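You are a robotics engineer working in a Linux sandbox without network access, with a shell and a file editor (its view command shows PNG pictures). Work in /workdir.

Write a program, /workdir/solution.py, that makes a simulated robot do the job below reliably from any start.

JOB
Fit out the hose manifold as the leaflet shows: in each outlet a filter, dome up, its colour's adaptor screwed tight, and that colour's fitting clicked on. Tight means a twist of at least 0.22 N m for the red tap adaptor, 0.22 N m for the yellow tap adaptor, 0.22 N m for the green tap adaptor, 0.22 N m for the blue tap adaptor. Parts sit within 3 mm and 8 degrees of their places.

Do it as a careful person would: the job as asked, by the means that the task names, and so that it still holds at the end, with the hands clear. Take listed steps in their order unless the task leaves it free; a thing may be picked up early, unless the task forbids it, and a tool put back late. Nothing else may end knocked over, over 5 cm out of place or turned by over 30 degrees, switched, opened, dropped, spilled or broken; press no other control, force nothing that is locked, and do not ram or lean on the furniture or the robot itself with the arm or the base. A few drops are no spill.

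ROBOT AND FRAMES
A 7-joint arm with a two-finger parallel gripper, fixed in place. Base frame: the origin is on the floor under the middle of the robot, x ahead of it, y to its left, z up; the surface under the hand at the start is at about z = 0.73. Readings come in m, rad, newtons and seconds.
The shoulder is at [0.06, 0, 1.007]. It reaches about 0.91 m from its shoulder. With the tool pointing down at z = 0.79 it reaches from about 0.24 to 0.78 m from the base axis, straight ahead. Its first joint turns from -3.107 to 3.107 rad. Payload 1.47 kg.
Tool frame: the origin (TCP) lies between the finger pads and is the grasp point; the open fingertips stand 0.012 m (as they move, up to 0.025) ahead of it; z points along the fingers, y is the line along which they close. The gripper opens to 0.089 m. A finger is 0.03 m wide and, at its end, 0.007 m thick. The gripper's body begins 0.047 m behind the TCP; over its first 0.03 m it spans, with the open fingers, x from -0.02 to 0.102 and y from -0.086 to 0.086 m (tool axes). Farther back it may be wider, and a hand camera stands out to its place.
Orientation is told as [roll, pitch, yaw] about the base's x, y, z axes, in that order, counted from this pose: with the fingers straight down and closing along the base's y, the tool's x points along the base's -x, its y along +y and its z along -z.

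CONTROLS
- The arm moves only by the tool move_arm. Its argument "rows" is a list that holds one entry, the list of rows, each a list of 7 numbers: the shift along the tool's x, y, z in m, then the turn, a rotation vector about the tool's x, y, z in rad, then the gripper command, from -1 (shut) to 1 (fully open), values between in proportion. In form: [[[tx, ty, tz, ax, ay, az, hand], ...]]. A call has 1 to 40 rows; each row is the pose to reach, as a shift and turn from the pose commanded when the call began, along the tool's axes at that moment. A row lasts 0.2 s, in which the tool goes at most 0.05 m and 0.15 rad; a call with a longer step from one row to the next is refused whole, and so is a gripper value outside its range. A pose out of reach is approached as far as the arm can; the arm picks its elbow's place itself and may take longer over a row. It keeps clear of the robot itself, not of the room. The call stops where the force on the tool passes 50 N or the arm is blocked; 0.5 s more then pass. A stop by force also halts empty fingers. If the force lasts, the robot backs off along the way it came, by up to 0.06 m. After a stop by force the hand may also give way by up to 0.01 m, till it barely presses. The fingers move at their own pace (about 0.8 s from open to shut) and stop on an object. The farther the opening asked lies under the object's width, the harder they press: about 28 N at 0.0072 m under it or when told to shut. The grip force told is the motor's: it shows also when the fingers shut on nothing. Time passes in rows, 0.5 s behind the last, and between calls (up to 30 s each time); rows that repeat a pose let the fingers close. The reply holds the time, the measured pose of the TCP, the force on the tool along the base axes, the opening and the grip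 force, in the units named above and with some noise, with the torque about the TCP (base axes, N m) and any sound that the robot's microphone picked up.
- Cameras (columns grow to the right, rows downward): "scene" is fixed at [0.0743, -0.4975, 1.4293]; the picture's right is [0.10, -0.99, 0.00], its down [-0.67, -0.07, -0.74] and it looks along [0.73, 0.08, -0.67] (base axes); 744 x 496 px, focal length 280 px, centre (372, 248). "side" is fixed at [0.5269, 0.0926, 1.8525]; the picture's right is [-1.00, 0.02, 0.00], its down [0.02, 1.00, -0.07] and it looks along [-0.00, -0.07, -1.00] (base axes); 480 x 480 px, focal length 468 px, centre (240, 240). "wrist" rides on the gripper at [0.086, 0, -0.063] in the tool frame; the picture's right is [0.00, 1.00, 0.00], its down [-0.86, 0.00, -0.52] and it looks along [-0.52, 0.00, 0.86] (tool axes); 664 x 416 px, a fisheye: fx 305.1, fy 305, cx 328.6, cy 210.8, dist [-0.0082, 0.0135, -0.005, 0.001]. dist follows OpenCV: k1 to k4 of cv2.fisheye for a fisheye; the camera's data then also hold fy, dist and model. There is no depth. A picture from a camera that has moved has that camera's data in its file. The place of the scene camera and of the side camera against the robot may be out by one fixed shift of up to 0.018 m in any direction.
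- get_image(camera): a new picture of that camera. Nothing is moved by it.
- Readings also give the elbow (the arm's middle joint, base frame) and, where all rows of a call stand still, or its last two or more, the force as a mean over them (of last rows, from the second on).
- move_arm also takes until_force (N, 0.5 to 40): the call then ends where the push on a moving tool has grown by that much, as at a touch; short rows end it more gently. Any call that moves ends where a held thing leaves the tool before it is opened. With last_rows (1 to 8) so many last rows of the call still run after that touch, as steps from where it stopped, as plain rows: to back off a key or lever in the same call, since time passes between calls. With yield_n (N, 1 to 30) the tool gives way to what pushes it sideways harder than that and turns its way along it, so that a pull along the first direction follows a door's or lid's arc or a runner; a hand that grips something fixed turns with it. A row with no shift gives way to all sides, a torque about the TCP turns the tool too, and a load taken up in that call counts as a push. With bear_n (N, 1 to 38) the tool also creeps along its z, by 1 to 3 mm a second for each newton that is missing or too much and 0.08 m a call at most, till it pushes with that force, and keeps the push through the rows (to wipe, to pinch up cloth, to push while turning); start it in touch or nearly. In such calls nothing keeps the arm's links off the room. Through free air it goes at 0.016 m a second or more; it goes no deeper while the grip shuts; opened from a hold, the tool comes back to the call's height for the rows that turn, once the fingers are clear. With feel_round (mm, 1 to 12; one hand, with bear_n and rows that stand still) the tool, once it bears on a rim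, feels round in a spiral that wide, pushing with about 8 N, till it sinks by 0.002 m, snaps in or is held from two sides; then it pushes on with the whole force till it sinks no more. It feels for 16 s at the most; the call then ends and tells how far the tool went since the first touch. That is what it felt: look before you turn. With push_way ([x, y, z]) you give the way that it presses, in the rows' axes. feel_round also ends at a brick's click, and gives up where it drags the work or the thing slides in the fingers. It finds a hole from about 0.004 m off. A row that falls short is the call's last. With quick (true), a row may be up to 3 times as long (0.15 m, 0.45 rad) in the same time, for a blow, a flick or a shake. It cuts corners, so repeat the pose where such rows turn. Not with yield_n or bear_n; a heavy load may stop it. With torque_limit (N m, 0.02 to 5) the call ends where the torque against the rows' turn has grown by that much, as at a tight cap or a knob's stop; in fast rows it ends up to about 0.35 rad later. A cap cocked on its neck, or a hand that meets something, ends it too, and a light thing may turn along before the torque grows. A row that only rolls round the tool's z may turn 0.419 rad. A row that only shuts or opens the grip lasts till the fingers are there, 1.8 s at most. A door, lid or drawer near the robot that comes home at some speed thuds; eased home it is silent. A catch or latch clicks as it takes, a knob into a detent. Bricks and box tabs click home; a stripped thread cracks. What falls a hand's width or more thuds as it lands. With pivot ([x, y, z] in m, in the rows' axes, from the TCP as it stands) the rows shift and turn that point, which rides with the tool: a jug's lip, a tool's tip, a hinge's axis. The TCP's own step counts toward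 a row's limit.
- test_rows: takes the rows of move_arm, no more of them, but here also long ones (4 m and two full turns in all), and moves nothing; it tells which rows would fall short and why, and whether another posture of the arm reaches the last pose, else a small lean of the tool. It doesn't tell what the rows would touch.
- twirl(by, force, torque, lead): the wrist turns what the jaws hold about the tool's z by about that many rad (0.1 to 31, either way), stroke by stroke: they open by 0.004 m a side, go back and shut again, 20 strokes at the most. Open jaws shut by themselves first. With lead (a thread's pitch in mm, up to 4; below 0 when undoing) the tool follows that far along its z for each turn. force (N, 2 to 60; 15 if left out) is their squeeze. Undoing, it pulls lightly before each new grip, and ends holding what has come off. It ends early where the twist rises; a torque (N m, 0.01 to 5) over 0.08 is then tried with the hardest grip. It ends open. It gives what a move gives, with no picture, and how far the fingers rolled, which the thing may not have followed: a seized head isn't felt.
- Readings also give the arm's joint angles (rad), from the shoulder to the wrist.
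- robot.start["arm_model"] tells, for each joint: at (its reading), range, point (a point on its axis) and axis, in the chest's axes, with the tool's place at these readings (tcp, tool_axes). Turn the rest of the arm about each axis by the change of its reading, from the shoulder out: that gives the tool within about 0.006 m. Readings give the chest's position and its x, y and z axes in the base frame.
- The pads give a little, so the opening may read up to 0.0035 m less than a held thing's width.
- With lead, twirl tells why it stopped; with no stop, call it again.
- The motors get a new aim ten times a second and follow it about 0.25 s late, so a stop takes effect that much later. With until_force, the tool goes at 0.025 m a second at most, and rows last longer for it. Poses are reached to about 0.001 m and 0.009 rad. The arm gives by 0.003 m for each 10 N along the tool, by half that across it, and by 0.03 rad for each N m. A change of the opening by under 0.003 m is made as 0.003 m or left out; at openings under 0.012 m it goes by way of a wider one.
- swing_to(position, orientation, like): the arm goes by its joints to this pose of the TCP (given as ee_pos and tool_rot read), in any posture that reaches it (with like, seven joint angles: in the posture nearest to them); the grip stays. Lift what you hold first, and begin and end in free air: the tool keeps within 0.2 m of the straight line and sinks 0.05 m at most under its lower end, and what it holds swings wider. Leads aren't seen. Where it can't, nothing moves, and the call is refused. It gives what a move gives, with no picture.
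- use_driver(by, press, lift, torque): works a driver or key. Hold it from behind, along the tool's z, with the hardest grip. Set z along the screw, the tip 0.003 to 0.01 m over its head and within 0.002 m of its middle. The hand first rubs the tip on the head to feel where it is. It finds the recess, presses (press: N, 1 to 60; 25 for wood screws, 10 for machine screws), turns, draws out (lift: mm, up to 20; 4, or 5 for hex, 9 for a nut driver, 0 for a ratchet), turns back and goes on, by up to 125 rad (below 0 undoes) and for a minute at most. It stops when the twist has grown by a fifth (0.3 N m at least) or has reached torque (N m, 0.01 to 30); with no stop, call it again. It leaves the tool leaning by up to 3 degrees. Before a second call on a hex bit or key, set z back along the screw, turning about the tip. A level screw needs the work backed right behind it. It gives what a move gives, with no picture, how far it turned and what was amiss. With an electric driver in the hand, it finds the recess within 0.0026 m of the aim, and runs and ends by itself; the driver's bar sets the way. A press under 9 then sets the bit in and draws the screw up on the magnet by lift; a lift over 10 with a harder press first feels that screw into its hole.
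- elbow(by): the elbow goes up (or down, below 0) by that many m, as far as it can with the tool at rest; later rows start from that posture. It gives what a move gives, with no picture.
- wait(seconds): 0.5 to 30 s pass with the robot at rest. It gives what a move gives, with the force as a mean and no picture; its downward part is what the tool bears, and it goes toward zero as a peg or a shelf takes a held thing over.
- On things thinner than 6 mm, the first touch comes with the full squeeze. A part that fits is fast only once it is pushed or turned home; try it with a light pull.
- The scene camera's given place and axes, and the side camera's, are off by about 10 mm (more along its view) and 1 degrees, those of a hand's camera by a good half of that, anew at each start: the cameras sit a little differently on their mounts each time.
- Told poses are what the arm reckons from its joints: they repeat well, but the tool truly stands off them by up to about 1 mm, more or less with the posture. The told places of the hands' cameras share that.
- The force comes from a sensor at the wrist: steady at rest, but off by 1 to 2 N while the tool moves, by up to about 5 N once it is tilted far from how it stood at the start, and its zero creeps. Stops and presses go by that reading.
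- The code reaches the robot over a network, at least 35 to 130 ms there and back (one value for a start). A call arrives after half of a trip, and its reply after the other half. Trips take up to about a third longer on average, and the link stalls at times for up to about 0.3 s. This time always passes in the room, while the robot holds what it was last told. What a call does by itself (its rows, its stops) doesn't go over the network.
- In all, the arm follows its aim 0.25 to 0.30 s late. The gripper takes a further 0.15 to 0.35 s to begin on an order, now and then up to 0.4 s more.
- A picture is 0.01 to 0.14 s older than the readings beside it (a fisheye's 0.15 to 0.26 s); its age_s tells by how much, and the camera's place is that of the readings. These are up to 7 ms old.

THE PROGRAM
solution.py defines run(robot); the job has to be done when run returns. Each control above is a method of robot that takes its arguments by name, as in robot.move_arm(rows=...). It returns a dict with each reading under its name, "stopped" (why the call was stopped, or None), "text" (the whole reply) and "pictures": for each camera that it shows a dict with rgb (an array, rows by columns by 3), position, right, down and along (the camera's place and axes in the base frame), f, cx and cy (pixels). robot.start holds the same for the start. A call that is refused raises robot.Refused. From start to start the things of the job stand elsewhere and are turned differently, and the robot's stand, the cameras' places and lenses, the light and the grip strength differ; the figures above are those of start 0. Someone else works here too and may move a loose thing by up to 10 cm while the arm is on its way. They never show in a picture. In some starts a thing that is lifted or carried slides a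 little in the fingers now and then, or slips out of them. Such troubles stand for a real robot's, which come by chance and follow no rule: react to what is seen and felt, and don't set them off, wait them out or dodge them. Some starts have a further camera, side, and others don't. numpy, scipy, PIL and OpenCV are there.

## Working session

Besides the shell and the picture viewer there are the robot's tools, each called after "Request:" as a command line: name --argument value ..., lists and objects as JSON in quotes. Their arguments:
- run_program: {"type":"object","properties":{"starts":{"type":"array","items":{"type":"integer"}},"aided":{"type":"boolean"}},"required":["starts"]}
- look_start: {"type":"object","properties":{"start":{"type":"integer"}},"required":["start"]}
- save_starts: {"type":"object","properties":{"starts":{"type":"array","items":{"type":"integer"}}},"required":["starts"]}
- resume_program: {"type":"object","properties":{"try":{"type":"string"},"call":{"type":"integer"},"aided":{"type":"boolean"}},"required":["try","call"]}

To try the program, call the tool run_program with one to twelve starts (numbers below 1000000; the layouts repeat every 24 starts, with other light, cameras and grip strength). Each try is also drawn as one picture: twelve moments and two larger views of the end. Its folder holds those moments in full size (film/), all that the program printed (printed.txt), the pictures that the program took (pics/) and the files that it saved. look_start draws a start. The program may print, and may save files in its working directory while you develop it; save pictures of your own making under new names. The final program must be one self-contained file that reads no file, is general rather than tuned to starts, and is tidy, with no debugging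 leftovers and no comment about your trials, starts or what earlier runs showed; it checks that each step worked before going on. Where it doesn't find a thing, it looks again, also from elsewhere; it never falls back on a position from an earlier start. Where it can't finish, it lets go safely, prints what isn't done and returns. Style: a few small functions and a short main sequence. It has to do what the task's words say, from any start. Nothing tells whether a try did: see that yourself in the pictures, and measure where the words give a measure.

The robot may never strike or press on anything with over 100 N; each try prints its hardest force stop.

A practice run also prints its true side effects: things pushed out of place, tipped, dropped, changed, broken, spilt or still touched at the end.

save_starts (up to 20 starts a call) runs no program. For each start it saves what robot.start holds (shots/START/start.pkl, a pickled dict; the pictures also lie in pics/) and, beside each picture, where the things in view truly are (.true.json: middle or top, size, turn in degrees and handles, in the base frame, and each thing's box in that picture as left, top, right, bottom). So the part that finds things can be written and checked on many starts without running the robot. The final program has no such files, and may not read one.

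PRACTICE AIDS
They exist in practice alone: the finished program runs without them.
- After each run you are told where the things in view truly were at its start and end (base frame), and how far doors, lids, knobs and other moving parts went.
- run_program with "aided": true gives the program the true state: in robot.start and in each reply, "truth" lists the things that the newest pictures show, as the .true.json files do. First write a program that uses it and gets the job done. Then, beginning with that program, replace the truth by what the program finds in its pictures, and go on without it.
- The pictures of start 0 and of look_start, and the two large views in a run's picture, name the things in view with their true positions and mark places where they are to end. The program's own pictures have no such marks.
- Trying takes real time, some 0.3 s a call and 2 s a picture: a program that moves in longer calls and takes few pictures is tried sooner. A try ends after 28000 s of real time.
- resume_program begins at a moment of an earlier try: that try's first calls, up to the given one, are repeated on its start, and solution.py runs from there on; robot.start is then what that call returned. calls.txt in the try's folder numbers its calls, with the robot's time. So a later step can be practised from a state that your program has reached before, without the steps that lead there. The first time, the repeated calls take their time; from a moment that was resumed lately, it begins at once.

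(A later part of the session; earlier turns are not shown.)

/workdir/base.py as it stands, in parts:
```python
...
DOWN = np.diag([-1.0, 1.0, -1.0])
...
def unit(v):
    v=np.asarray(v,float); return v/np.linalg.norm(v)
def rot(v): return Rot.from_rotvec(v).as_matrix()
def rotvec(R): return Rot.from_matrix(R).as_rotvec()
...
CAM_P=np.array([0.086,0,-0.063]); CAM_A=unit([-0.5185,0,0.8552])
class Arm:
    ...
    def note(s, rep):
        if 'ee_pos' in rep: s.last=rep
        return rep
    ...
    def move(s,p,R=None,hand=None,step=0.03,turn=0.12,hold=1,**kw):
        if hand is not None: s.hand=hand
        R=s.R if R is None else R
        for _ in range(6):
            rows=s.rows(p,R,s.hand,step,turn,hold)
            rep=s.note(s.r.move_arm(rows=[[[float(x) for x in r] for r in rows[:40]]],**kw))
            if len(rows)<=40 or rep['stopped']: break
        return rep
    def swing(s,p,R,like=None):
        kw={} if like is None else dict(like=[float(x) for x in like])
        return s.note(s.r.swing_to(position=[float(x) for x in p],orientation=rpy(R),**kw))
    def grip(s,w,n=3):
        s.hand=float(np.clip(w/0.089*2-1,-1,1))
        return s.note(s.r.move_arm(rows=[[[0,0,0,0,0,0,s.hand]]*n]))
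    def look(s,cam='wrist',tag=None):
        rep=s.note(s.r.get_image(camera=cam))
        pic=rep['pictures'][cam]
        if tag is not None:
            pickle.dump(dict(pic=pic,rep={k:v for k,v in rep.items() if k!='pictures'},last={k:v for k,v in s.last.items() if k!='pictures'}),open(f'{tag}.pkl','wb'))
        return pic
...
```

View /workdir/v/a.png

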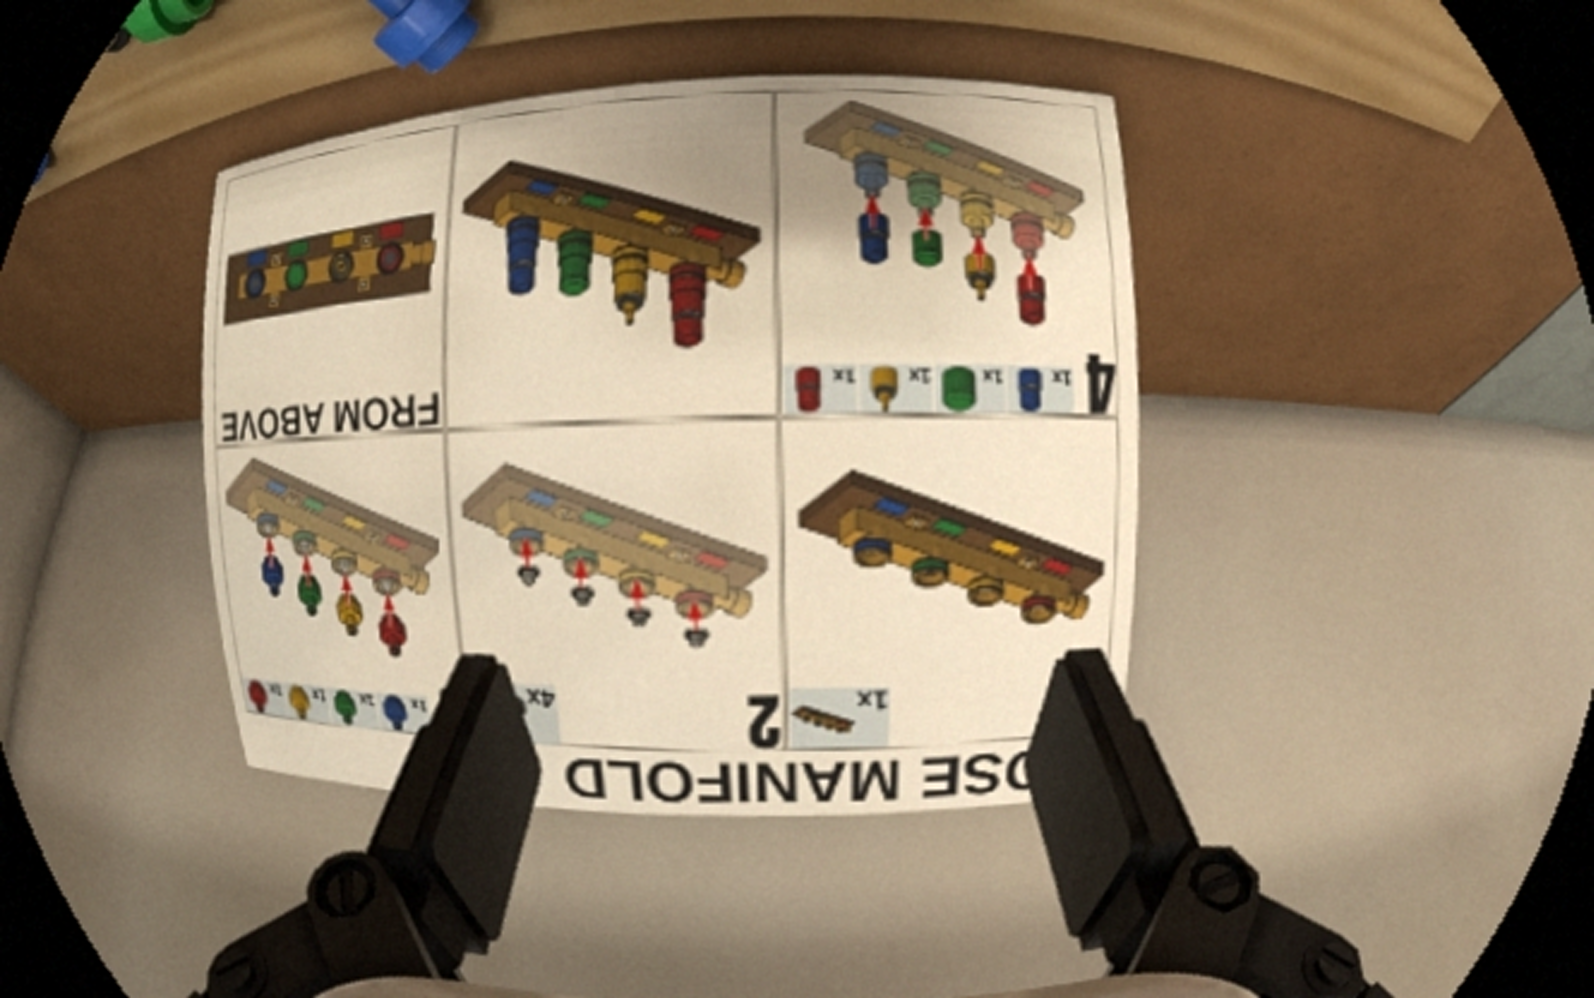

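View /workdir/v/b.png

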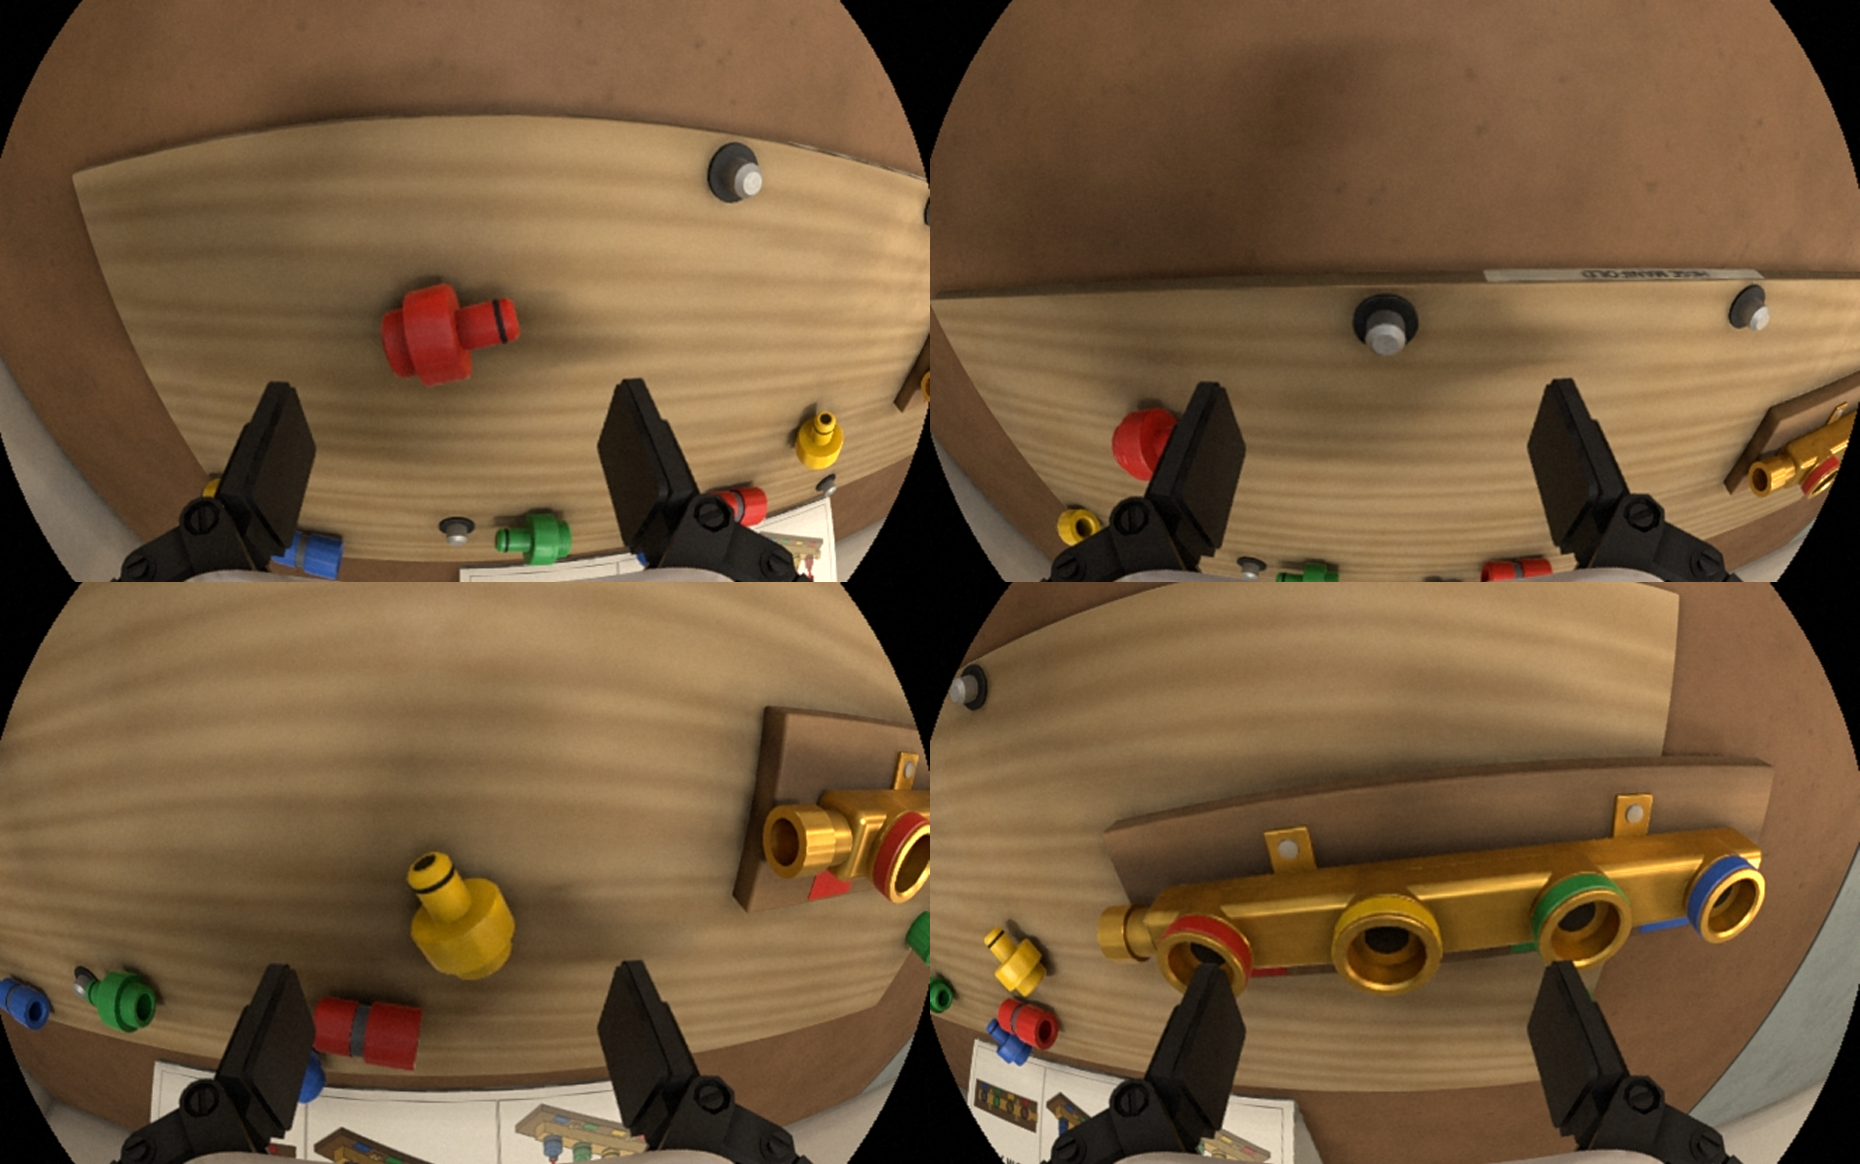

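```bash
cd /workdir; cat >> base.py <<'E'
class Kin:
    def __init__(s, start):
        m=start['arm_model']; C=np.array(start['chest axes']).T; o=np.array(start['chest position'])
        s.at=np.array(m['at']); s.lo,s.hi=np.array(m['range']).T
        s.pt=np.array(m['point'])@C.T+o; s.ax=np.array([unit(a) for a in m['axis']])@C.T
        s.tcp=C@m['tcp']+o; s.R0=Rot.from_matrix(C@np.array(m['tool_axes']).T).as_matrix()
    def fk(s,q):
        q=np.atleast_2d(q); n=len(q); R=np.tile(np.eye(3),(n,1,1)); t=np.zeros((n,3)); pts=[];axs=[]
        for j in range(7):
            pts.append(R@s.pt[j]+t); axs.append(R@s.ax[j])
            R=R@rot((q[:,j]-s.at[j])[:,None]*s.ax[j]); t=pts[-1]-R@s.pt[j]
        return R@s.tcp+t, R@s.R0, np.stack(pts,1), np.stack(axs,1)
    def ik(s,p,R,q,its=40,margin=0.1):
        q=np.array(q,float); 
        for it in range(its):
            P,Q,pts,axs=s.fk(q)
            e=np.hstack([p-P,0.3*rotvec(R@Q.transpose(0,2,1))])
            J=np.concatenate([np.cross(axs,P[:,None]-pts),0.3*axs],2).transpose(0,2,1)
            pull=np.zeros_like(q); pull[:,2]=-0.3*q[:,2]*(it<its-8)
            dq=pull+(J.transpose(0,2,1)@np.linalg.solve(J@J.transpose(0,2,1)+4e-4*np.eye(6),(e-(J@pull[...,None])[...,0])[...,None]))[...,0]
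            q+=dq/np.maximum(1,np.abs(dq).max(1,keepdims=True)/0.5)
            q[:,6]=(q[:,6]+np.pi)%(2*np.pi)-np.pi
            q[:,:6]=np.clip(q[:,:6],s.lo[:6]+margin,s.hi[:6]-margin)
        return q,np.linalg.norm(e,axis=1)
    def solve(s,p,R):
        p=np.atleast_2d(p); R=np.reshape(R,(-1,3,3))
        w=p-0.25*R[:,:,2]; q=np.tile([0,0.1,0,1.3,0,1.2,0.],(len(p),1)); q[:,0]=np.arctan2(w[:,1],w[:,0]-0.06)
        Q=s.fk(q)[1]; D=Q.transpose(0,2,1)@R; q[:,6]=np.arctan2(D[:,1,0]-D[:,0,1],D[:,0,0]+D[:,1,1])
        return s.ik(p,R,q)
E
python3 - <<'E'
from base import *
import time
st=pickle.load(open('shots/0/start.pkl','rb')); k=Kin(st)
P,Q,pts,axs=k.fk(np.zeros(7)); print(P,Q,pts,axs)
print(k.fk([-0.284, 0.552, 0.904, 1.627, -0.463, 1.192, -2.416])[0],[0.583, 0.2405, 0.9302])
for lean in (-30,0,15,30,45,60,70):
  for flip in (0,1):
    R=rot([0,-np.radians(lean),0])@DOWN@rot([0,0,np.pi*flip]); xs=np.arange(0.25,1.05,0.01)
    p=np.c_[xs,0*xs,0*xs+0.765]; t=time.time(); q,e=k.solve(p,np.tile(R,(len(xs),1,1))); ok=e<0.001
    print(lean,flip,R[:,2].round(2),R[:,0].round(2),xs[ok].min().round(2),xs[ok].max().round(2),ok.sum(),q[ok][-1].round(2),q[ok][0].round(2),round(time.time()-t,2))
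E
```

```text
[[-0.041   0.      1.8892]] [[[-1.      0.0003  0.0001]
  [-0.0003 -1.      0.    ]
  [ 0.0001  0.      1.    ]]] [[[ 0.0599  0.0001  1.0069]
  [ 0.0599  0.0001  1.0069]
  [ 0.0599  0.0002  1.2999]
  [ 0.1125  0.0001  1.2999]
  [ 0.035   0.0001  1.6424]
  [ 0.035   0.0001  1.6424]
  [-0.041   0.      1.7394]]] [[[ 0.      0.      1.    ]
  [-0.0004  1.      0.    ]
  [ 0.0001 -0.      1.    ]
  [-0.0005  1.      0.    ]
  [ 0.0001 -0.0001  1.    ]
  [-0.0004  1.      0.    ]
  [ 0.0001  0.      1.    ]]]
[[0.5831 0.2403 0.9296]] [0.583, 0.2405, 0.9302]
-30 0 [-0.5   0.   -0.87] [-0.87  0.    0.5 ] 0.25 0.65 41 [-0.    1.32  0.    0.52 -0.    1.83  3.14] [-0.   -0.03 -0.    2.77 -0.    0.93  3.14] 0.04
-30 1 [-0.5   0.   -0.87] [ 0.87  0.   -0.5 ] 0.25 0.65 41 [-0.    1.32  0.    0.52 -0.    1.83 -0.  ] [-0.   -0.03 -0.    2.77 -0.    0.93 -0.  ] 0.04
0 0 [ 0.  0. -1.] [-1.  0.  0.] 0.3 0.78 49 [-0.    1.25  0.    0.64 -0.    1.24  3.14] [-0.   -0.29 -0.    3.06 -0.    0.37  3.14] 0.03
0 1 [ 0.  0. -1.] [1. 0. 0.] 0.3 0.78 49 [-0.    1.25  0.    0.64 -0.    1.24 -0.  ] [-0.   -0.29 -0.    3.06 -0.    0.37 -0.  ] 0.03
15 0 [ 0.26  0.   -0.97] [-0.97  0.   -0.26] 0.36 0.84 49 [-0.    1.29  0.    0.66 -0.    0.93  3.14] [-0.   -0.11 -0.    3.06  0.   -0.06  3.14] 0.03
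15 1 [ 0.26  0.   -0.97] [0.97 0.   0.26] 0.36 0.84 49 [-0.    1.29  0.    0.67 -0.    0.93 -0.  ] [-0.   -0.11 -0.    3.06  0.   -0.06 -0.  ] 0.03
30 0 [ 0.5   0.   -0.87] [-0.87  0.   -0.5 ] 0.4 0.89 50 [-0.    1.37  0.    0.64 -0.    0.61  3.14] [-0.    0.16 -0.    3.05 -0.   -0.6   3.14] 0.03
30 1 [ 0.5   0.   -0.87] [0.87 0.   0.5 ] 0.4 0.89 50 [-0.    1.37  0.    0.64 -0.    0.61 -0.  ] [-0.    0.16 -0.    3.05 -0.   -0.6  -0.  ] 0.03
45 0 [ 0.71  0.   -0.71] [-0.71  0.   -0.71] 0.4 0.92 53 [-0.    1.44  0.    0.66  0.    0.25  3.14] [-0.    0.57 -0.    3.05 -0.   -1.27  3.14] 0.03
45 1 [ 0.71  0.   -0.71] [0.71 0.   0.71] 0.4 0.92 53 [-0.    1.44  0.    0.66 -0.    0.25 -0.  ] [-0.    0.57 -0.    3.05 -0.   -1.27 -0.  ] 0.03
60 0 [ 0.87  0.   -0.5 ] [-0.5   0.   -0.87] 0.47 0.93 47 [-0.    1.57  0.    0.61  0.   -0.09  3.14] [-0.    0.85 -0.    2.79 -0.   -1.55  3.14] 0.04
60 1 [ 0.87  0.   -0.5 ] [0.5  0.   0.87] 0.47 0.93 47 [-0.    1.57  0.    0.61  0.   -0.09 -0.  ] [-0.    0.85 -0.    2.79 -0.   -1.55 -0.  ] 0.03
70 0 [ 0.94  0.   -0.34] [-0.34  0.   -0.94] 0.55 0.92 38 [-0.    1.63  0.    0.64 -0.   -0.35 -3.14] [-0.    0.98 -0.    2.5  -0.   -1.56  3.14] 0.03
70 1 [ 0.94  0.   -0.34] [0.34 0.   0.94] 0.55 0.92 38 [-0.    1.63  0.    0.64 -0.   -0.35  0.  ] [-0.    0.98 -0.    2.5  -0.   -1.56 -0.  ] 0.03
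```

```bash
cd /workdir; cat >> base.py <<'E'
def tool(heading,lean=0.0,roll=0.0):
    """camera side toward heading; lean>0 lifts camera side"""
    return rot([0,0,heading+np.pi])@DOWN@rot([0,lean,0])@rot([roll,0,0])
def go(a,k,p,R):
    q,e=k.solve(p,R); q=q[0]
    if e[0]>0.002 or abs(q[6])>3.0: print('unreachable',p,q); return False
    try: a.swing(p,R,q)
    except a.r.Refused as ex: print('refused',ex); return False
    return True
def truth(rep,name,near=None):
    c=[t for t in rep['truth'] if t['name']==name]
    if near is not None: c.sort(key=lambda t:np.linalg.norm(np.array(t['centre'])[:2]-np.array(near)[:2]))
    return c[0] if c else None
E
cat > exp2.py <<'E'
def run(robot):
    a=Arm(robot); k=Kin(robot.start); d=np.radians
    print(tool(0,0.5))
    print(truth(robot.start,'hose manifold leaflet'))
    n=0
    def views(tag,c,specs):
        for i,(h,lean,roll,dist) in enumerate(specs):
            R=tool(d(h),d(lean),d(roll)); p=np.array(c)-R@(CAM_P+CAM_A*dist)
            if p[2]<c[2]+0.05: p[2]=c[2]+0.05
            if go(a,k,p+[0,0,0.03],R):
                a.move(p,R,hold=2); a.look(tag=f'{tag}{i}'); a.move(p+[0,0,0.04],R,hold=0)
    a.move(a.p-[0,0,0.05])
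    views('man',[0.58,0.275,0.80],[(0,31,0,0.2),(0,0,0,0.2),(90,0,0,0.2),(-90,0,0,0.2),(160,0,0,0.2),(0,10,25,0.2),(0,10,-25,0.2),(45,20,0,0.3),(0,-20,0,0.2)])
    views('fil',[0.475,-0.149,0.749],[(0,31,0,0.15),(0,0,0,0.15),(90,0,0,0.15),(-90,0,0,0.15),(0,-20,0,0.15),(-170,0,0,0.15)])
    views('ada',[0.536,-0.259,0.76],[(15,31,0,0.14),(15,0,0,0.14),(105,0,0,0.14),(-75,0,0,0.14),(-75,-15,0,0.15)])
    views('cou',[0.713,-0.051,0.758],[(15,31,0,0.14),(15,0,0,0.14),(105,0,0,0.14),(-75,0,0,0.14)])
    views('red',[0.683,-0.421,0.758],[(23,31,0,0.14),(-30,20,0,0.14),(-67,0,0,0.14),(113,0,0,0.14)])
    views('end',[0.682,0.351,0.758],[(20,31,0,0.14),(20,0,0,0.14),(80,0,0,0.14)])
    # manifold test
    c=np.array([0.583,0.274,0.78]); R=tool(d(96))
    go(a,k,c+[0,0,0.1],R); a.grip(0.06); a.move(c+[0,0,0.008],R); print(a.grip(0,5)['text'])
    print(robot.wait(seconds=1)['text'])
    rep=a.move(a.p+[0,0,0.03],step=0.005); print(rep['text']); print(a.note(robot.wait(seconds=1))['text'])
    a.look(tag='lift')
    R2=tool(d(60)); a.move(a.p+[0,-0.1,0],R2,step=0.01,turn=0.06)
    rep=a.move(a.p-[0,0,0.04],until_force=8); print(rep['text'])
    a.grip(0.06); a.move(a.p+[0,0,0.15]); a.look(tag='after')
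    print(truth(robot.get_image(camera='scene'),'hose manifold leaflet'))
E
cat base.py exp2.py > solution.py
```

```text
(no output)
```

Request:
run_program --starts '[0]' --aided true

```text
start 0: the program ran to its end; ended at 187 s after 127 calls; force stops 0; side effects: none; picture: runs/004_start0/film.png
truly, at the start (base frame, m): hose manifold middle [0.583, 0.274, 0.771], turned 96.0 degrees; filter washer middle [0.748, 0.1, 0.749], turned 78.0 degrees; filter washer middle [0.714, -0.26, 0.749], turned 167.0 degrees; filter washer middle [0.472, 0.029, 0.749], turned -48.0 degrees; filter washer middle [0.475, -0.149, 0.749], turned -144.0 degrees; red tap adaptor middle [0.536, -0.259, 0.76], turned -165.0 degrees; red hose coupler middle [0.713, -0.051, 0.758], turned -164.0 degrees; yellow tap adaptor middle [0.639, -0.008, 0.76], turned 117.0 degrees; yellow drip reducer middle [0.683, -0.421, 0.758], turned -157.0 degrees; green tap adaptor middle [0.707, -0.211, 0.76], turned 174.0 degrees; green end stop middle [0.682, 0.351, 0.758], turned 119.0 degrees; blue tap adaptor middle [0.748, -0.106, 0.76], turned 119.0 degrees; blue hose coupler middle [0.743, -0.371, 0.758], turned -144.0 degrees; hose manifold board middle [0.619, -0.034, 0.736], turned -89.0 degrees
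truly, at the end (base frame, m): hose manifold middle [0.583, 0.173, 0.771], turned 60.0 degrees; filter washer middle [0.748, 0.1, 0.749], turned 78.0 degrees; filter washer middle [0.714, -0.26, 0.749], turned 167.0 degrees; filter washer middle [0.472, 0.029, 0.749], turned -48.0 degrees; filter washer middle [0.475, -0.149, 0.749], turned -144.0 degrees; red tap adaptor middle [0.555, -0.327, 0.759], turned 41.0 degrees; red hose coupler middle [0.713, -0.051, 0.758], turned -164.0 degrees; yellow tap adaptor middle [0.639, -0.008, 0.76], turned 117.0 degrees; yellow drip reducer middle [0.683, -0.421, 0.758], turned -157.0 degrees; green tap adaptor middle [0.707, -0.211, 0.76], turned 174.0 degrees; green end stop middle [0.692, 0.347, 0.758], turned 127.0 degrees; blue tap adaptor middle [0.748, -0.106, 0.76], turned 119.0 degrees; blue hose coupler middle [0.743, -0.371, 0.758], turned -144.0 degrees; hose manifold board middle [0.619, -0.034, 0.736], turned -89.0 degrees; hose manifold leaflet middle [0.907, -0.046, 0.863], turned -89.0 degrees
169.9
ee_pos: [0.583, 0.274, 0.7877]
tool_rot: [-0.002, 0.0, -1.461]
ft_force: [-0.1, 0.3, 0.1]
mean force: [0.11, -0.12, 0.08]
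wrist_torque: [-0.37, -0.14, -0.04]
gripper_width: 0.032
finger_force: 28.2
joint angles: [0.48, 0.621, 0.002, 1.71, 0.0, 0.812, -1.199]
elbow: [0.2491, 0.099, 1.2149]
joints allow a turn about the tool's z of: [4.712, -2.443]
chest position: [-0.0001, 0.0001, 1.0069]
chest axes: [[1.0, 0.0, 0.0], [0.0, 1.0, 0.0], [0.0, 0.0, 1.0]]
t: 171.5
ee_pos: [0.583, 0.274, 0.7877]
tool_rot: [-0.002, 0.0, -1.461]
ft_force: [0.2, -0.1, -0.1]
mean force: [0.21, -0.27, -0.06]
wrist_torque: [-0.13, -0.05, 0.09]
gripper_width: 0.032
finger_force: 27.9
joint angles: [0.48, 0.623, 0.002, 1.709, 0.0, 0.813, -1.199]
elbow: [0.2491, 0.099, 1.214]
chest position: [-0.0001, 0.0001, 1.0069]
chest axes: [[1.0, 0.0, 0.0], [0.0, 1.0, 0.0], [0.0, 0.0, 1.0]]
t: 174.6
ee_pos: [0.5823, 0.2743, 0.8172]
tool_rot: [-0.007, -0.002, -1.47]
ft_force: [0.0, 0.1, -17.0]
wrist_torque: [0.0, 0.0, 0.0]
gripper_width: 0.032
finger_force: 27.9
joint angles: [0.478, 0.572, 0.005, 1.693, -0.002, 0.883, -1.189]
elbow: [0.2401, 0.0941, 1.2249]
joints allow a turn about the tool's z of: [4.712, -2.443]
chest position: [0.0002, 0.0002, 1.0069]
chest axes: [[1.0, 0.0, -0.0003], [0.0, 1.0, -0.0002], [0.0003, 0.0002, 1.0]]
t: 176.2
ee_pos: [0.5824, 0.2743, 0.8172]
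tool_rot: [-0.007, -0.002, -1.47]
ft_force: [0.0, 0.0, -17.1]
mean force: [-0.06, 0.01, -17.03]
wrist_torque: [0.01, 0.0, 0.0]
gripper_width: 0.032
finger_force: 27.7
joint angles: [0.478, 0.572, 0.005, 1.695, -0.002, 0.881, -1.189]
elbow: [0.2401, 0.0941, 1.2249]
chest position: [0.0002, 0.0002, 1.0069]
chest axes: [[1.0, 0.0, -0.0003], [0.0, 1.0, -0.0002], [0.0003, 0.0002, 1.0]]
t: 181.8
ee_pos: [0.5837, 0.1733, 0.7878]
tool_rot: [-0.002, -0.001, -2.091]
ft_force: [-1.0, 0.1, -13.7]
wrist_torque: [-0.1, -0.05, 0.05]
gripper_width: 0.032
finger_force: 28.6
joint angles: [0.452, 0.515, -0.143, 1.895, 0.103, 0.742, -0.801]
elbow: [0.2341, 0.0758, 1.2359]
joints allow a turn about the tool's z of: [4.363, -2.967]
chest position: [0.0001, 0.0002, 1.0069]
chest axes: [[1.0, 0.0, -0.0003], [0.0, 1.0, -0.0001], [0.0003, 0.0001, 1.0]]
stopped in row 3: the force on the tool changed by as much as was asked; the commanded pose now lies on the row's line, as far along as the tool got
{'name': 'hose manifold leaflet', 'centre': [0.907, -0.046, 0.863], 'size': [0.42, 0.193, 0.265], 'yaw': -89.0, 'tilt': 0, 'foot_top_z': [0.73, 0.995]}
```

```bash
cd /workdir; cat > vis.py <<'E'
import cv2,numpy as np,pickle
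def load(run,tag): return pickle.load(open(f'runs/{run}/{tag}.pkl','rb'))
def bgr(pic,g=1.4): return np.clip(pic['rgb'][...,::-1]*g,0,255).astype('uint8')
def sheet(ims,cols,name,labels=None):
    ims=[np.ascontiguousarray(i) for i in ims]
    if labels:
        for i,l in zip(ims,labels): cv2.putText(i,str(l),(3,14),0,0.5,(255,255,255),1)
    while len(ims)%cols: ims.append(np.zeros_like(ims[0]))
    cv2.imwrite(name,np.vstack([np.hstack(ims[r:r+cols]) for r in range(0,len(ims),cols)]))
E
python3 - <<'E'
from vis import *
tags=[f'fil{i}' for i in range(6)]+[f'ada{i}' for i in range(5)]+[f'cou{i}' for i in range(4)]+[f'red{i}' for i in range(4)]+[f'end{i}' for i in range(3)]
ims=[];lab=[]
import os
for t in tags:
    if os.path.exists(f'runs/004_start0/{t}.pkl'):
        im=bgr(load('004_start0',t)['pic']); ims.append(cv2.resize(im[130:290,248:408],None,fx=1.8,fy=1.8,interpolation=cv2.INTER_CUBIC)); lab.append(t)
sheet(ims,6,'v/a.png',lab)
E
grep -E "unreach|refus" runs/004_start0/printed.txt
```

```text
unreachable [0.6336 0.275  0.9255] [0.3802 1.1847 0.0572 0.2917 0.0918 1.9645 0.4352]
unreachable [ 0.6778 -0.4086  0.8447] [-0.5851  1.3672  0.0026  0.2171 -0.0027  1.5359  0.5853]
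unreachable [ 0.6882 -0.4334  0.8447] [-0.6043  1.4491  0.0031  0.0756 -0.0033  1.578  -2.5758]
```

View /workdir/v/a.png

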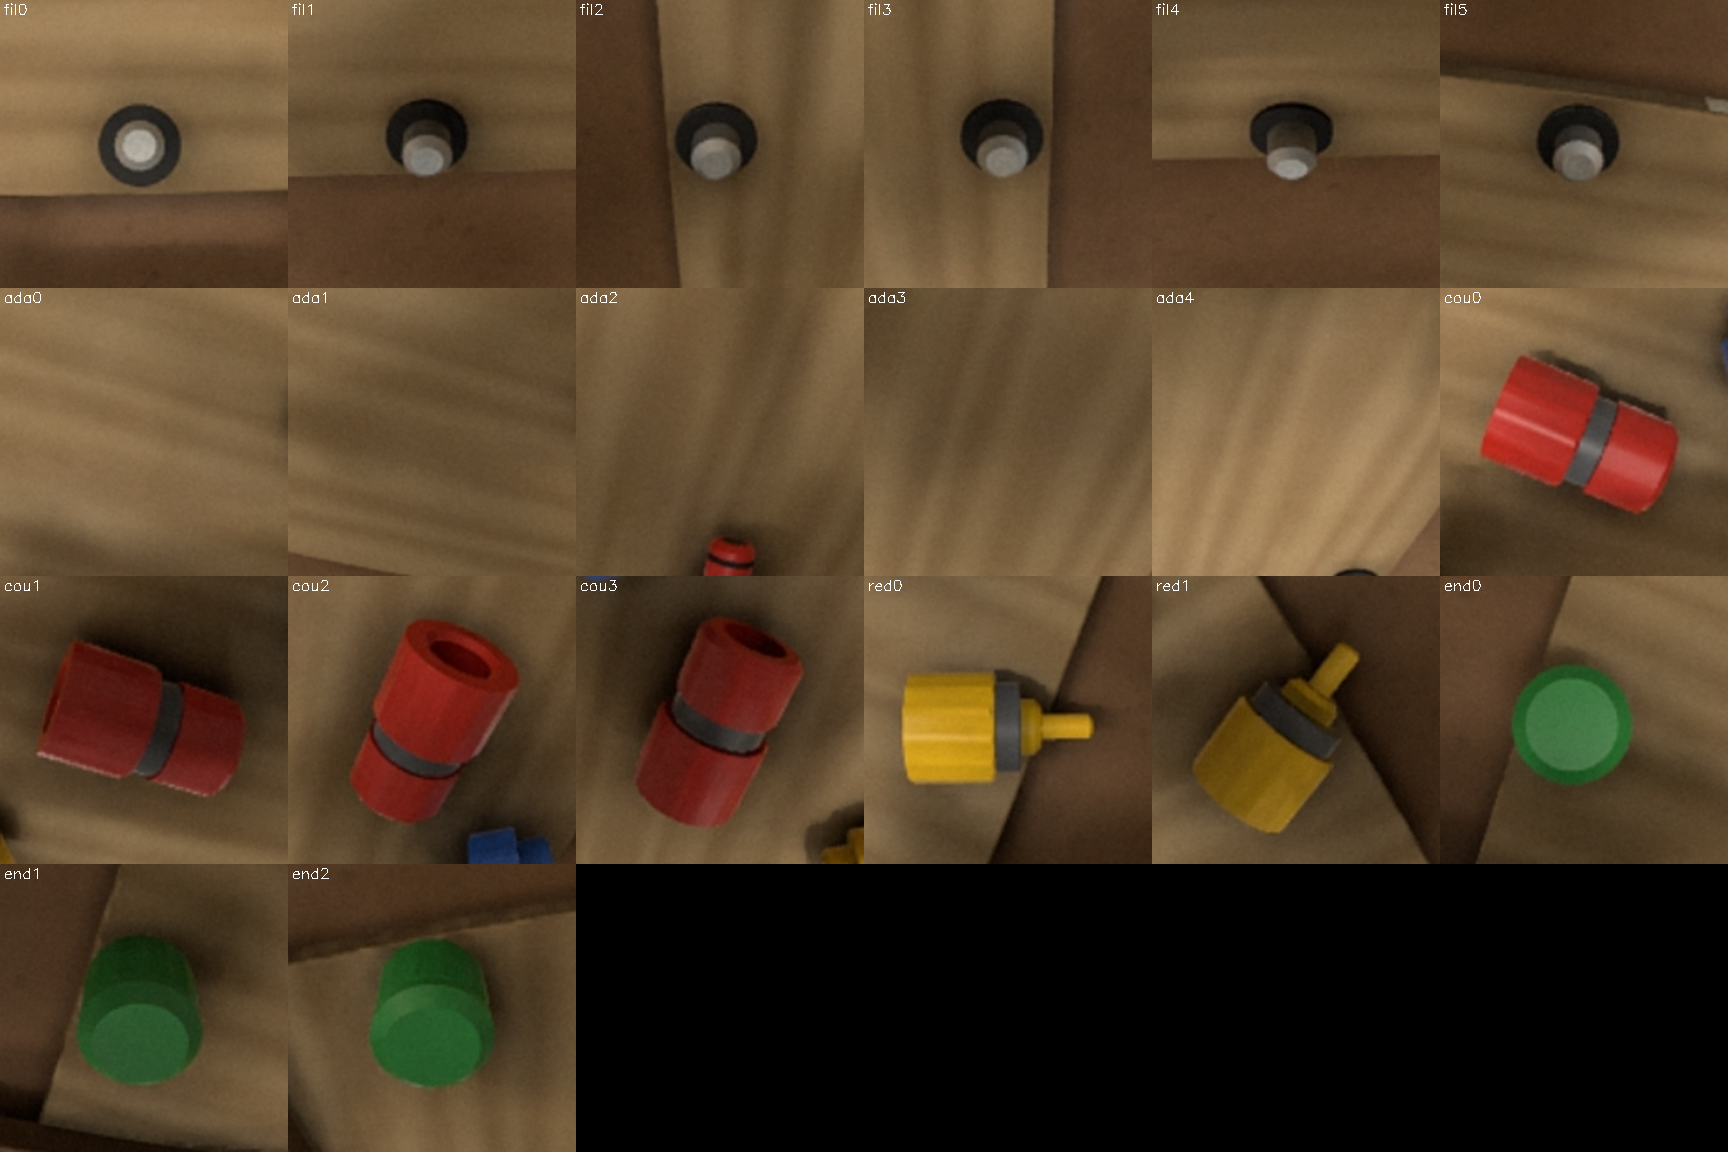

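```bash
cd /workdir; python3 - <<'E'
from vis import *
ims=[]
for t in ['man0','man1','man2','man5']:
    im=bgr(load('004_start0',t)['pic'],1.2); ims.append(cv2.resize(im[60:340,90:570],None,fx=1.9,fy=1.9,interpolation=cv2.INTER_CUBIC))
sheet(ims,2,'v/a.png')
E
```

```text
(no output)
```

View /workdir/v/a.png

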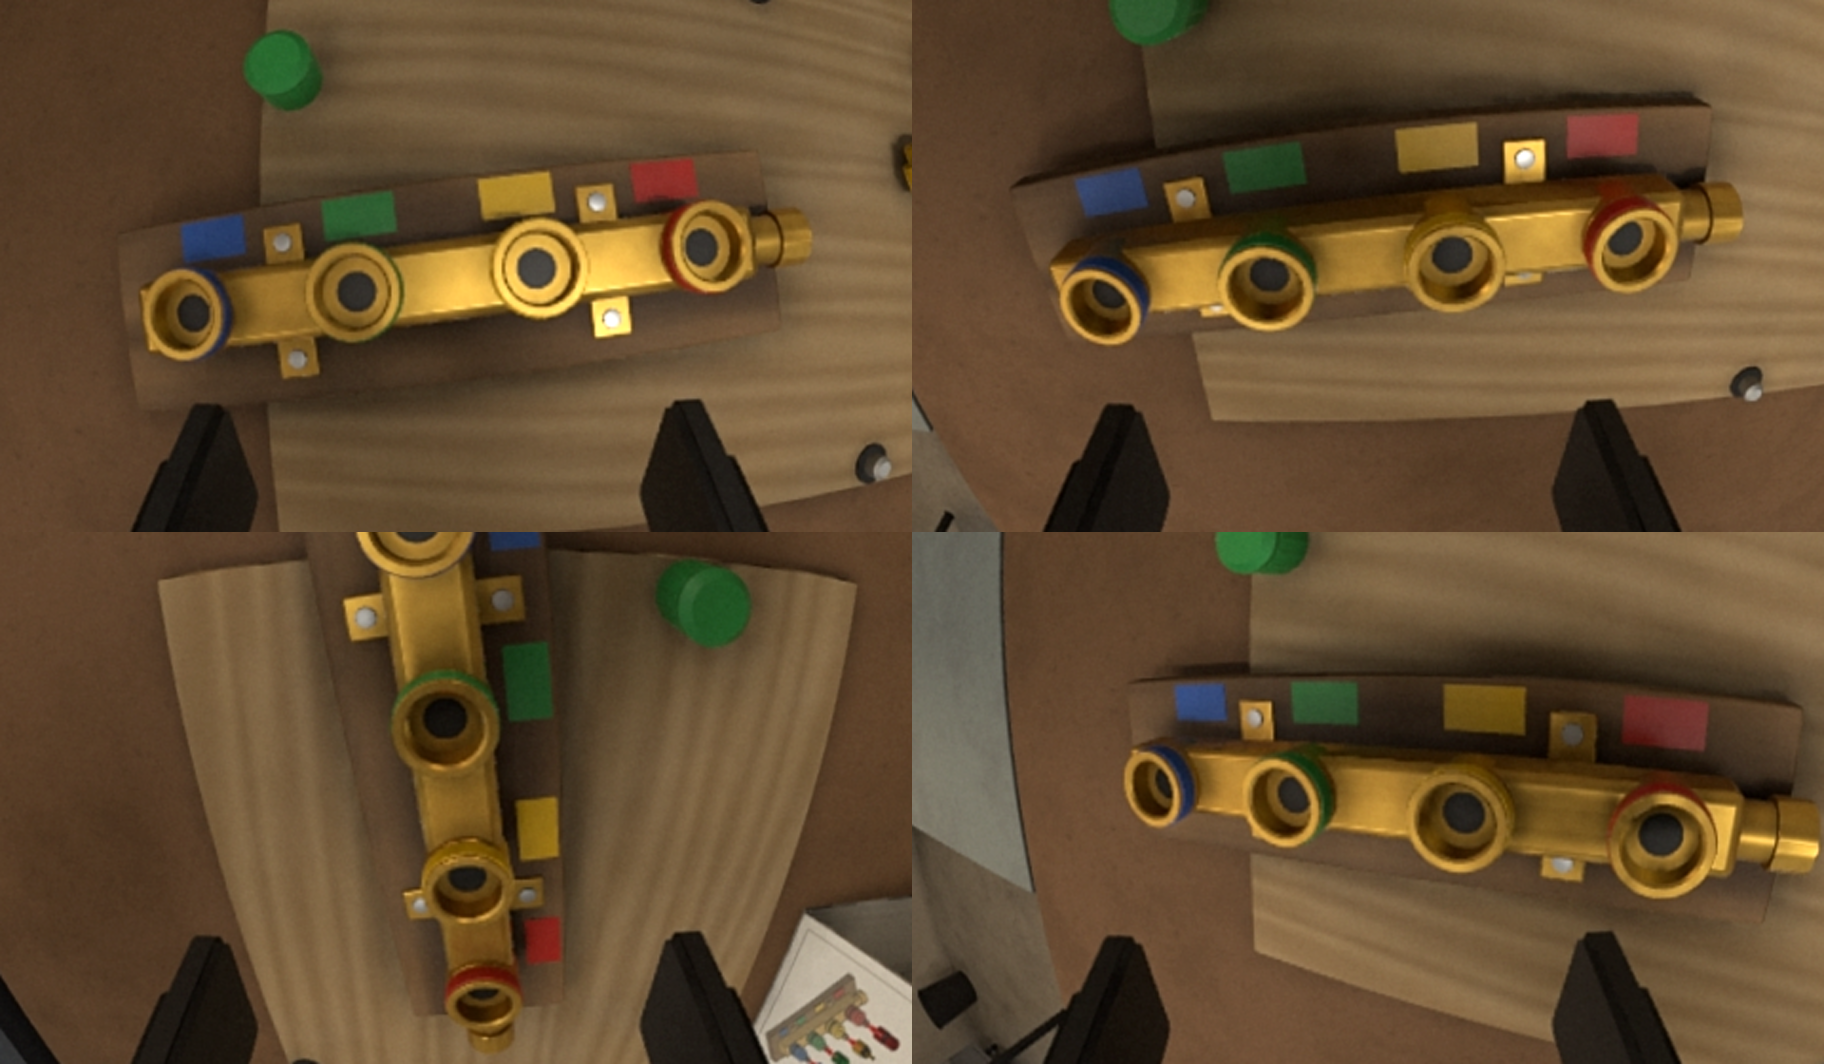

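```bash
cd /workdir; cat > geo.py <<'E'
from base import *
from vis import *
from scipy.optimize import least_squares
from scipy.ndimage import map_coordinates
class View:
    def __init__(s,pic):
        s.pic=pic; s.rgb=pic['rgb']; s.R0=Rot.from_matrix(np.column_stack([pic['right'],pic['down'],pic['along']])).as_matrix(); s.p0=np.array(pic['position'])
        s.f=np.array([pic['f'],pic.get('fy',pic['f'])]); s.c=np.array([pic['cx'],pic['cy']]); s.k=pic.get('dist')
        im=cv2.GaussianBlur(s.rgb.astype('float32'),(0,0),0.6); g=im.mean(2,keepdims=True)
        s.im=g*0.6+(im-g)*1.6
    def pose(s,m): return s.p0+s.R0@m[:3], s.R0@rot(m[3:6])
    def proj(s,P,m):
        p,R=s.pose(m); X=(P-p)@R; r=np.hypot(X[...,0],X[...,1])+1e-12; th=np.arctan2(r,X[...,2]); t2=th*th
        d=th*(1+t2*(s.k[0]+t2*(s.k[1]+t2*(s.k[2]+t2*s.k[3]))))
        f=s.f*(1+m[6]) if len(m)>6 else s.f
        return X[...,:2]*(d/r)[...,None]*f+s.c-0.5
    def ray(s,uv,m):
        p,R=s.pose(m); x=(np.asarray(uv,float)+0.5-s.c)/s.f; d=np.linalg.norm(x,axis=-1)+1e-12; th=d.copy()
        for _ in range(4): t2=th*th; th=d/(1+t2*(s.k[0]+t2*(s.k[1]+t2*(s.k[2]+t2*s.k[3]))))
        return p,np.concatenate([x*(np.sin(th)/d)[...,None],np.cos(th)[...,None]],-1)@R.T
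    def onz(s,uv,z,m):
        p,d=s.ray(uv,m); return p+d*((z-p[2])/d[...,2])[...,None]
    def edges(s,uv,n,reach):
        t=np.arange(-reach-1,reach+1.01,0.5); xy=(uv[:,None]+n[:,None]*t[:,None]).astype('float32'); tg=np.c_[-n[:,1],n[:,0]].astype('float32')
        pr=sum(cv2.remap(s.im,xy+o*tg[:,None],None,cv2.INTER_CUBIC) for o in (-1,0,1))/3
        g=np.linalg.norm(pr[:,2:]-pr[:,:-2],axis=2); t=t[1:-1]
        peak=(g[:,1:-1]>=g[:,2:])&(g[:,1:-1]>=g[:,:-2])
        i=np.argmax(g[:,1:-1]*peak*np.exp(-0.5*(t[1:-1]/reach)**2*1.5),1)+1; j=np.arange(len(i))
        a,b,c=g[j,i-1],g[j,i],g[j,i+1]
        return t[i]+0.5*np.clip(0.5*(a-c)/np.minimum(a-2*b+c,-1e-6),-1,1), b*peak[j,i-1]
E
python3 - <<'E'
from geo import *
import os
V=[View(load('004_start0',f'man{i}')['pic']) for i in range(8)]
m0=np.zeros(6)
# rough guesses in manifold frame
c=np.array([0.583,0.274,0]); Rm=rot([0,0,np.radians(96)])
def blobs(v,mask):
    n,l,st,ce=cv2.connectedComponentsWithStats(mask.astype('uint8')); return [(ce[i],st[i,4]) for i in range(1,n) if st[i,4]>40]
v=V[0]
hsv=cv2.cvtColor(v.rgb,cv2.COLOR_RGB2HSV).astype(int); H,S,Vv=hsv[...,0],hsv[...,1],hsv[...,2]
for nm,mask,z in [('r',((H<5)|(H>170))&(S>130),0.757),('g',(H>50)&(H<85)&(S>90),0.757),('b',(H>100)&(H<125)&(S>90),0.757),('k',(S<50)&(Vv<70)&(Vv>25),0.788)]:
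    for ce,a in blobs(v,mask):
        P=(v.onz(ce,z,m0)-c)@Rm
        if abs(P[0])<0.2 and abs(P[1])<0.06: print(nm,a,P)
for nm,px in [('plate',[(120,234),(755,151),(780,328),(139,410)]),('redtag',[(632,165),(693,159),(697,197),(635,203)]),('yel',[(479,179),(551,172),(555,212),(482,219)])]:
    print(nm,(v.onz(np.array(px)/1.9+[90,60],0.757,m0)-c)@Rm)
E
```

```text
r 632 [-0.097  -0.0335  0.757 ]
g 762 [ 0.0379 -0.031   0.757 ]
b 629 [ 0.1056 -0.0298  0.757 ]
k 152 [-0.0969 -0.0017  0.788 ]
k 220 [-0.0301 -0.0004  0.788 ]
k 194 [0.0368 0.0011 0.788 ]
k 87 [0.1035 0.0024 0.788 ]
plate [[ 0.1559 -0.0386  0.757 ]
 [-0.1478 -0.0446  0.757 ]
 [-0.1505  0.0398  0.757 ]
 [ 0.1564  0.0458  0.757 ]]
redtag [[-0.0832 -0.0412  0.757 ]
 [-0.1135 -0.0422  0.757 ]
 [-0.1127 -0.0247  0.757 ]
 [-0.0821 -0.0242  0.757 ]]
yel [[-0.0149 -0.0408  0.757 ]
 [-0.0462 -0.0409  0.757 ]
 [-0.0457 -0.0234  0.757 ]
 [-0.0142 -0.0236  0.757 ]]
```

```bash
cd /workdir; cat > fit1.py <<'E'
from geo import *
V=[View(load('004_start0',f'man{i}')['pic']) for i in range(8)]
names='x y yaw pitch ty0 ty1 thw tz dr dz ir iz orr oz'.split()
x0=np.array([0.5825,0.278,np.radians(96),0.07,-0.043,-0.025,0.016,0.757,0.007,0.783,0.0135,0.8,0.0175,0.799]+[0]*7)
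ang=np.linspace(0,2*np.pi,24,endpoint=False)
def curves(x):
    d=dict(zip(names,x)); P=[];T=[];K=[]
    for i in range(4):
        cx=(i-1.5)*d['pitch']
        for u in np.linspace(-.75,.75,6):
            for yy in ('ty0','ty1'): P.append([cx+u*d['thw'],d[yy],d['tz']]); T.append([1,0,0]); K.append(0)
        for u in np.linspace(.2,.8,4):
            for sg in (-1,1): P.append([cx+sg*d['thw'],d['ty0']*u+d['ty1']*(1-u),d['tz']]); T.append([0,1,0]); K.append(0)
        for k,(r,z) in enumerate([('dr','dz'),('ir','iz'),('orr','oz')]):
            for a in ang: P.append([cx+d[r]*np.cos(a),d[r]*np.sin(a),d[z]]); T.append([-np.sin(a),np.cos(a),0]); K.append(k+1)
    return np.array(P),np.array(T),np.array(K)
def world(x,P): return P@rot([0,0,x[2]]).T+[x[0],x[1],0]
def inside(Q,x):
    cx=(np.clip(np.round(Q[...,0]/x[3]+1.5),0,3)-1.5)*x[3]; r=np.hypot(Q[...,0]-cx,Q[...,1]); z=Q[...,2]
    solid=((abs(Q[...,1])<0.0165)&(z<0.789)&(abs(Q[...,0])<0.13))|((r<0.0172)&(z<0.799))
    return solid&~((r<0.0136)&(z>0.778))
x=x0.copy()
# coarse init by disc/tag centroids is skipped: wide search first
for it,reach in enumerate([12,10,8,6,4,3,3,2,2,2,2]):
    P,T,K=curves(x); obs=[]
    for v in V:
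        m=x[-7:]; cam=(v.pose(m)[0]-[x[0],x[1],0])@rot([0,0,x[2]]); d=cam-P; d/=np.linalg.norm(d,axis=1,keepdims=True)
        vis=~inside(P[:,None]+d[:,None]*np.arange(0.002,0.07,0.001)[:,None],x).any(1)
        uv=v.proj(world(x,P),m); t=v.proj(world(x,P+1e-4*T),m)-uv; t/=np.linalg.norm(t,axis=1,keepdims=True); n=np.c_[-t[:,1],t[:,0]]
        vis&=(uv[:,1]>8)&(uv[:,1]<265)&(abs(uv[:,0]-328)<270)
        if it<4: vis&=K<=1
        off,g=v.edges(uv,n,reach); vis&=g>6
        obs.append((vis,uv+n*off[:,None],n))
    def res(x):
        W=world(x,curves(x)[0])
        r=[((v.proj(W[o[0]],x[-7:])-o[1][o[0]])*o[2][o[0]]).sum(1) for v,o in zip(V,obs)]
        w=np.r_[[1]*3,[1e4 if it<3 else 10]*11,[1]*6,1e3 if it<7 else 1]
        return np.concatenate(r+[(x-x0)*w])
    s=least_squares(res,x,loss='cauchy',f_scale=reach/6,x_scale=1e-3); x=s.x
    r=s.fun[:-len(x)]; print(it,np.median(abs(r)).round(3),len(r),(x[-7:]*1000).round(2))
print({k:round(float(v),4) for k,v in zip(names,x)})
KK=np.concatenate([K[o[0]] for o in obs]); print([np.median(abs(r[KK==k])).round(2) for k in range(4)])
i=0
for o in obs: n=o[0].sum(); print(np.median(abs(r[i:i+n])).round(2),end=' '); i+=n
ims=[]
for v,o in list(zip(V,obs))[:4]:
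    im=cv2.resize(bgr(v.pic,1.2),None,fx=3,fy=3,interpolation=cv2.INTER_CUBIC)
    for u in v.proj(world(x,curves(x)[0]),x[-7:])[o[0]]: cv2.circle(im,tuple(np.round(u*3+1).astype(int)),1,(255,0,255),-1)
    ims.append(im[400:800,560:1400])
sheet(ims,2,'v/a.png')
np.save('m0.npy',x[-7:])
E
python3 fit1.py
```

```text
0 0.352 1066 [  1.41  -1.19 -11.39  -2.32   2.44   9.    -0.39]
1 0.197 1138 [  1.    -1.86 -12.35  -4.28   4.94  10.41   0.07]
2 0.177 1140 [  1.03  -1.92 -12.49  -4.51   4.84  10.62  -0.02]
3 0.164 1140 [  1.05  -1.91 -10.19  -4.87   4.65  11.5    0.16]
4 0.25 2494 [ 1.09 -1.91 -9.81 -5.02  4.35 12.51  0.16]
5 0.229 2476 [ 1.07 -1.99 -9.32 -5.34  4.46 12.26  0.23]
6 0.238 2479 [ 1.07 -2.   -9.33 -5.37  4.47 12.29  0.23]
7 0.23 2459 [ 1.04 -2.02 -9.28 -5.37  4.52 12.41  3.44]
8 0.225 2458 [ 1.03 -2.03 -9.24 -5.42  4.57 12.18  3.72]
9 0.225 2455 [ 1.04 -2.04 -9.26 -5.43  4.53 12.25  3.55]
10 0.224 2457 [ 1.04 -2.04 -9.25 -5.43  4.54 12.27  3.57]
{'x': 0.5834, 'y': 0.2751, 'yaw': 1.6828, 'pitch': 0.0698, 'ty0': -0.0421, 'ty1': -0.0238, 'thw': 0.0161, 'tz': 0.7581, 'dr': 0.0077, 'dz': 0.7876, 'ir': 0.0143, 'iz': 0.7992, 'orr': 0.0178, 'oz': 0.7991}
[np.float64(0.15), np.float64(0.17), np.float64(0.4), np.float64(0.29)]
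0.27 0.18 0.24 0.19 0.31 0.27 0.17 0.18 
```

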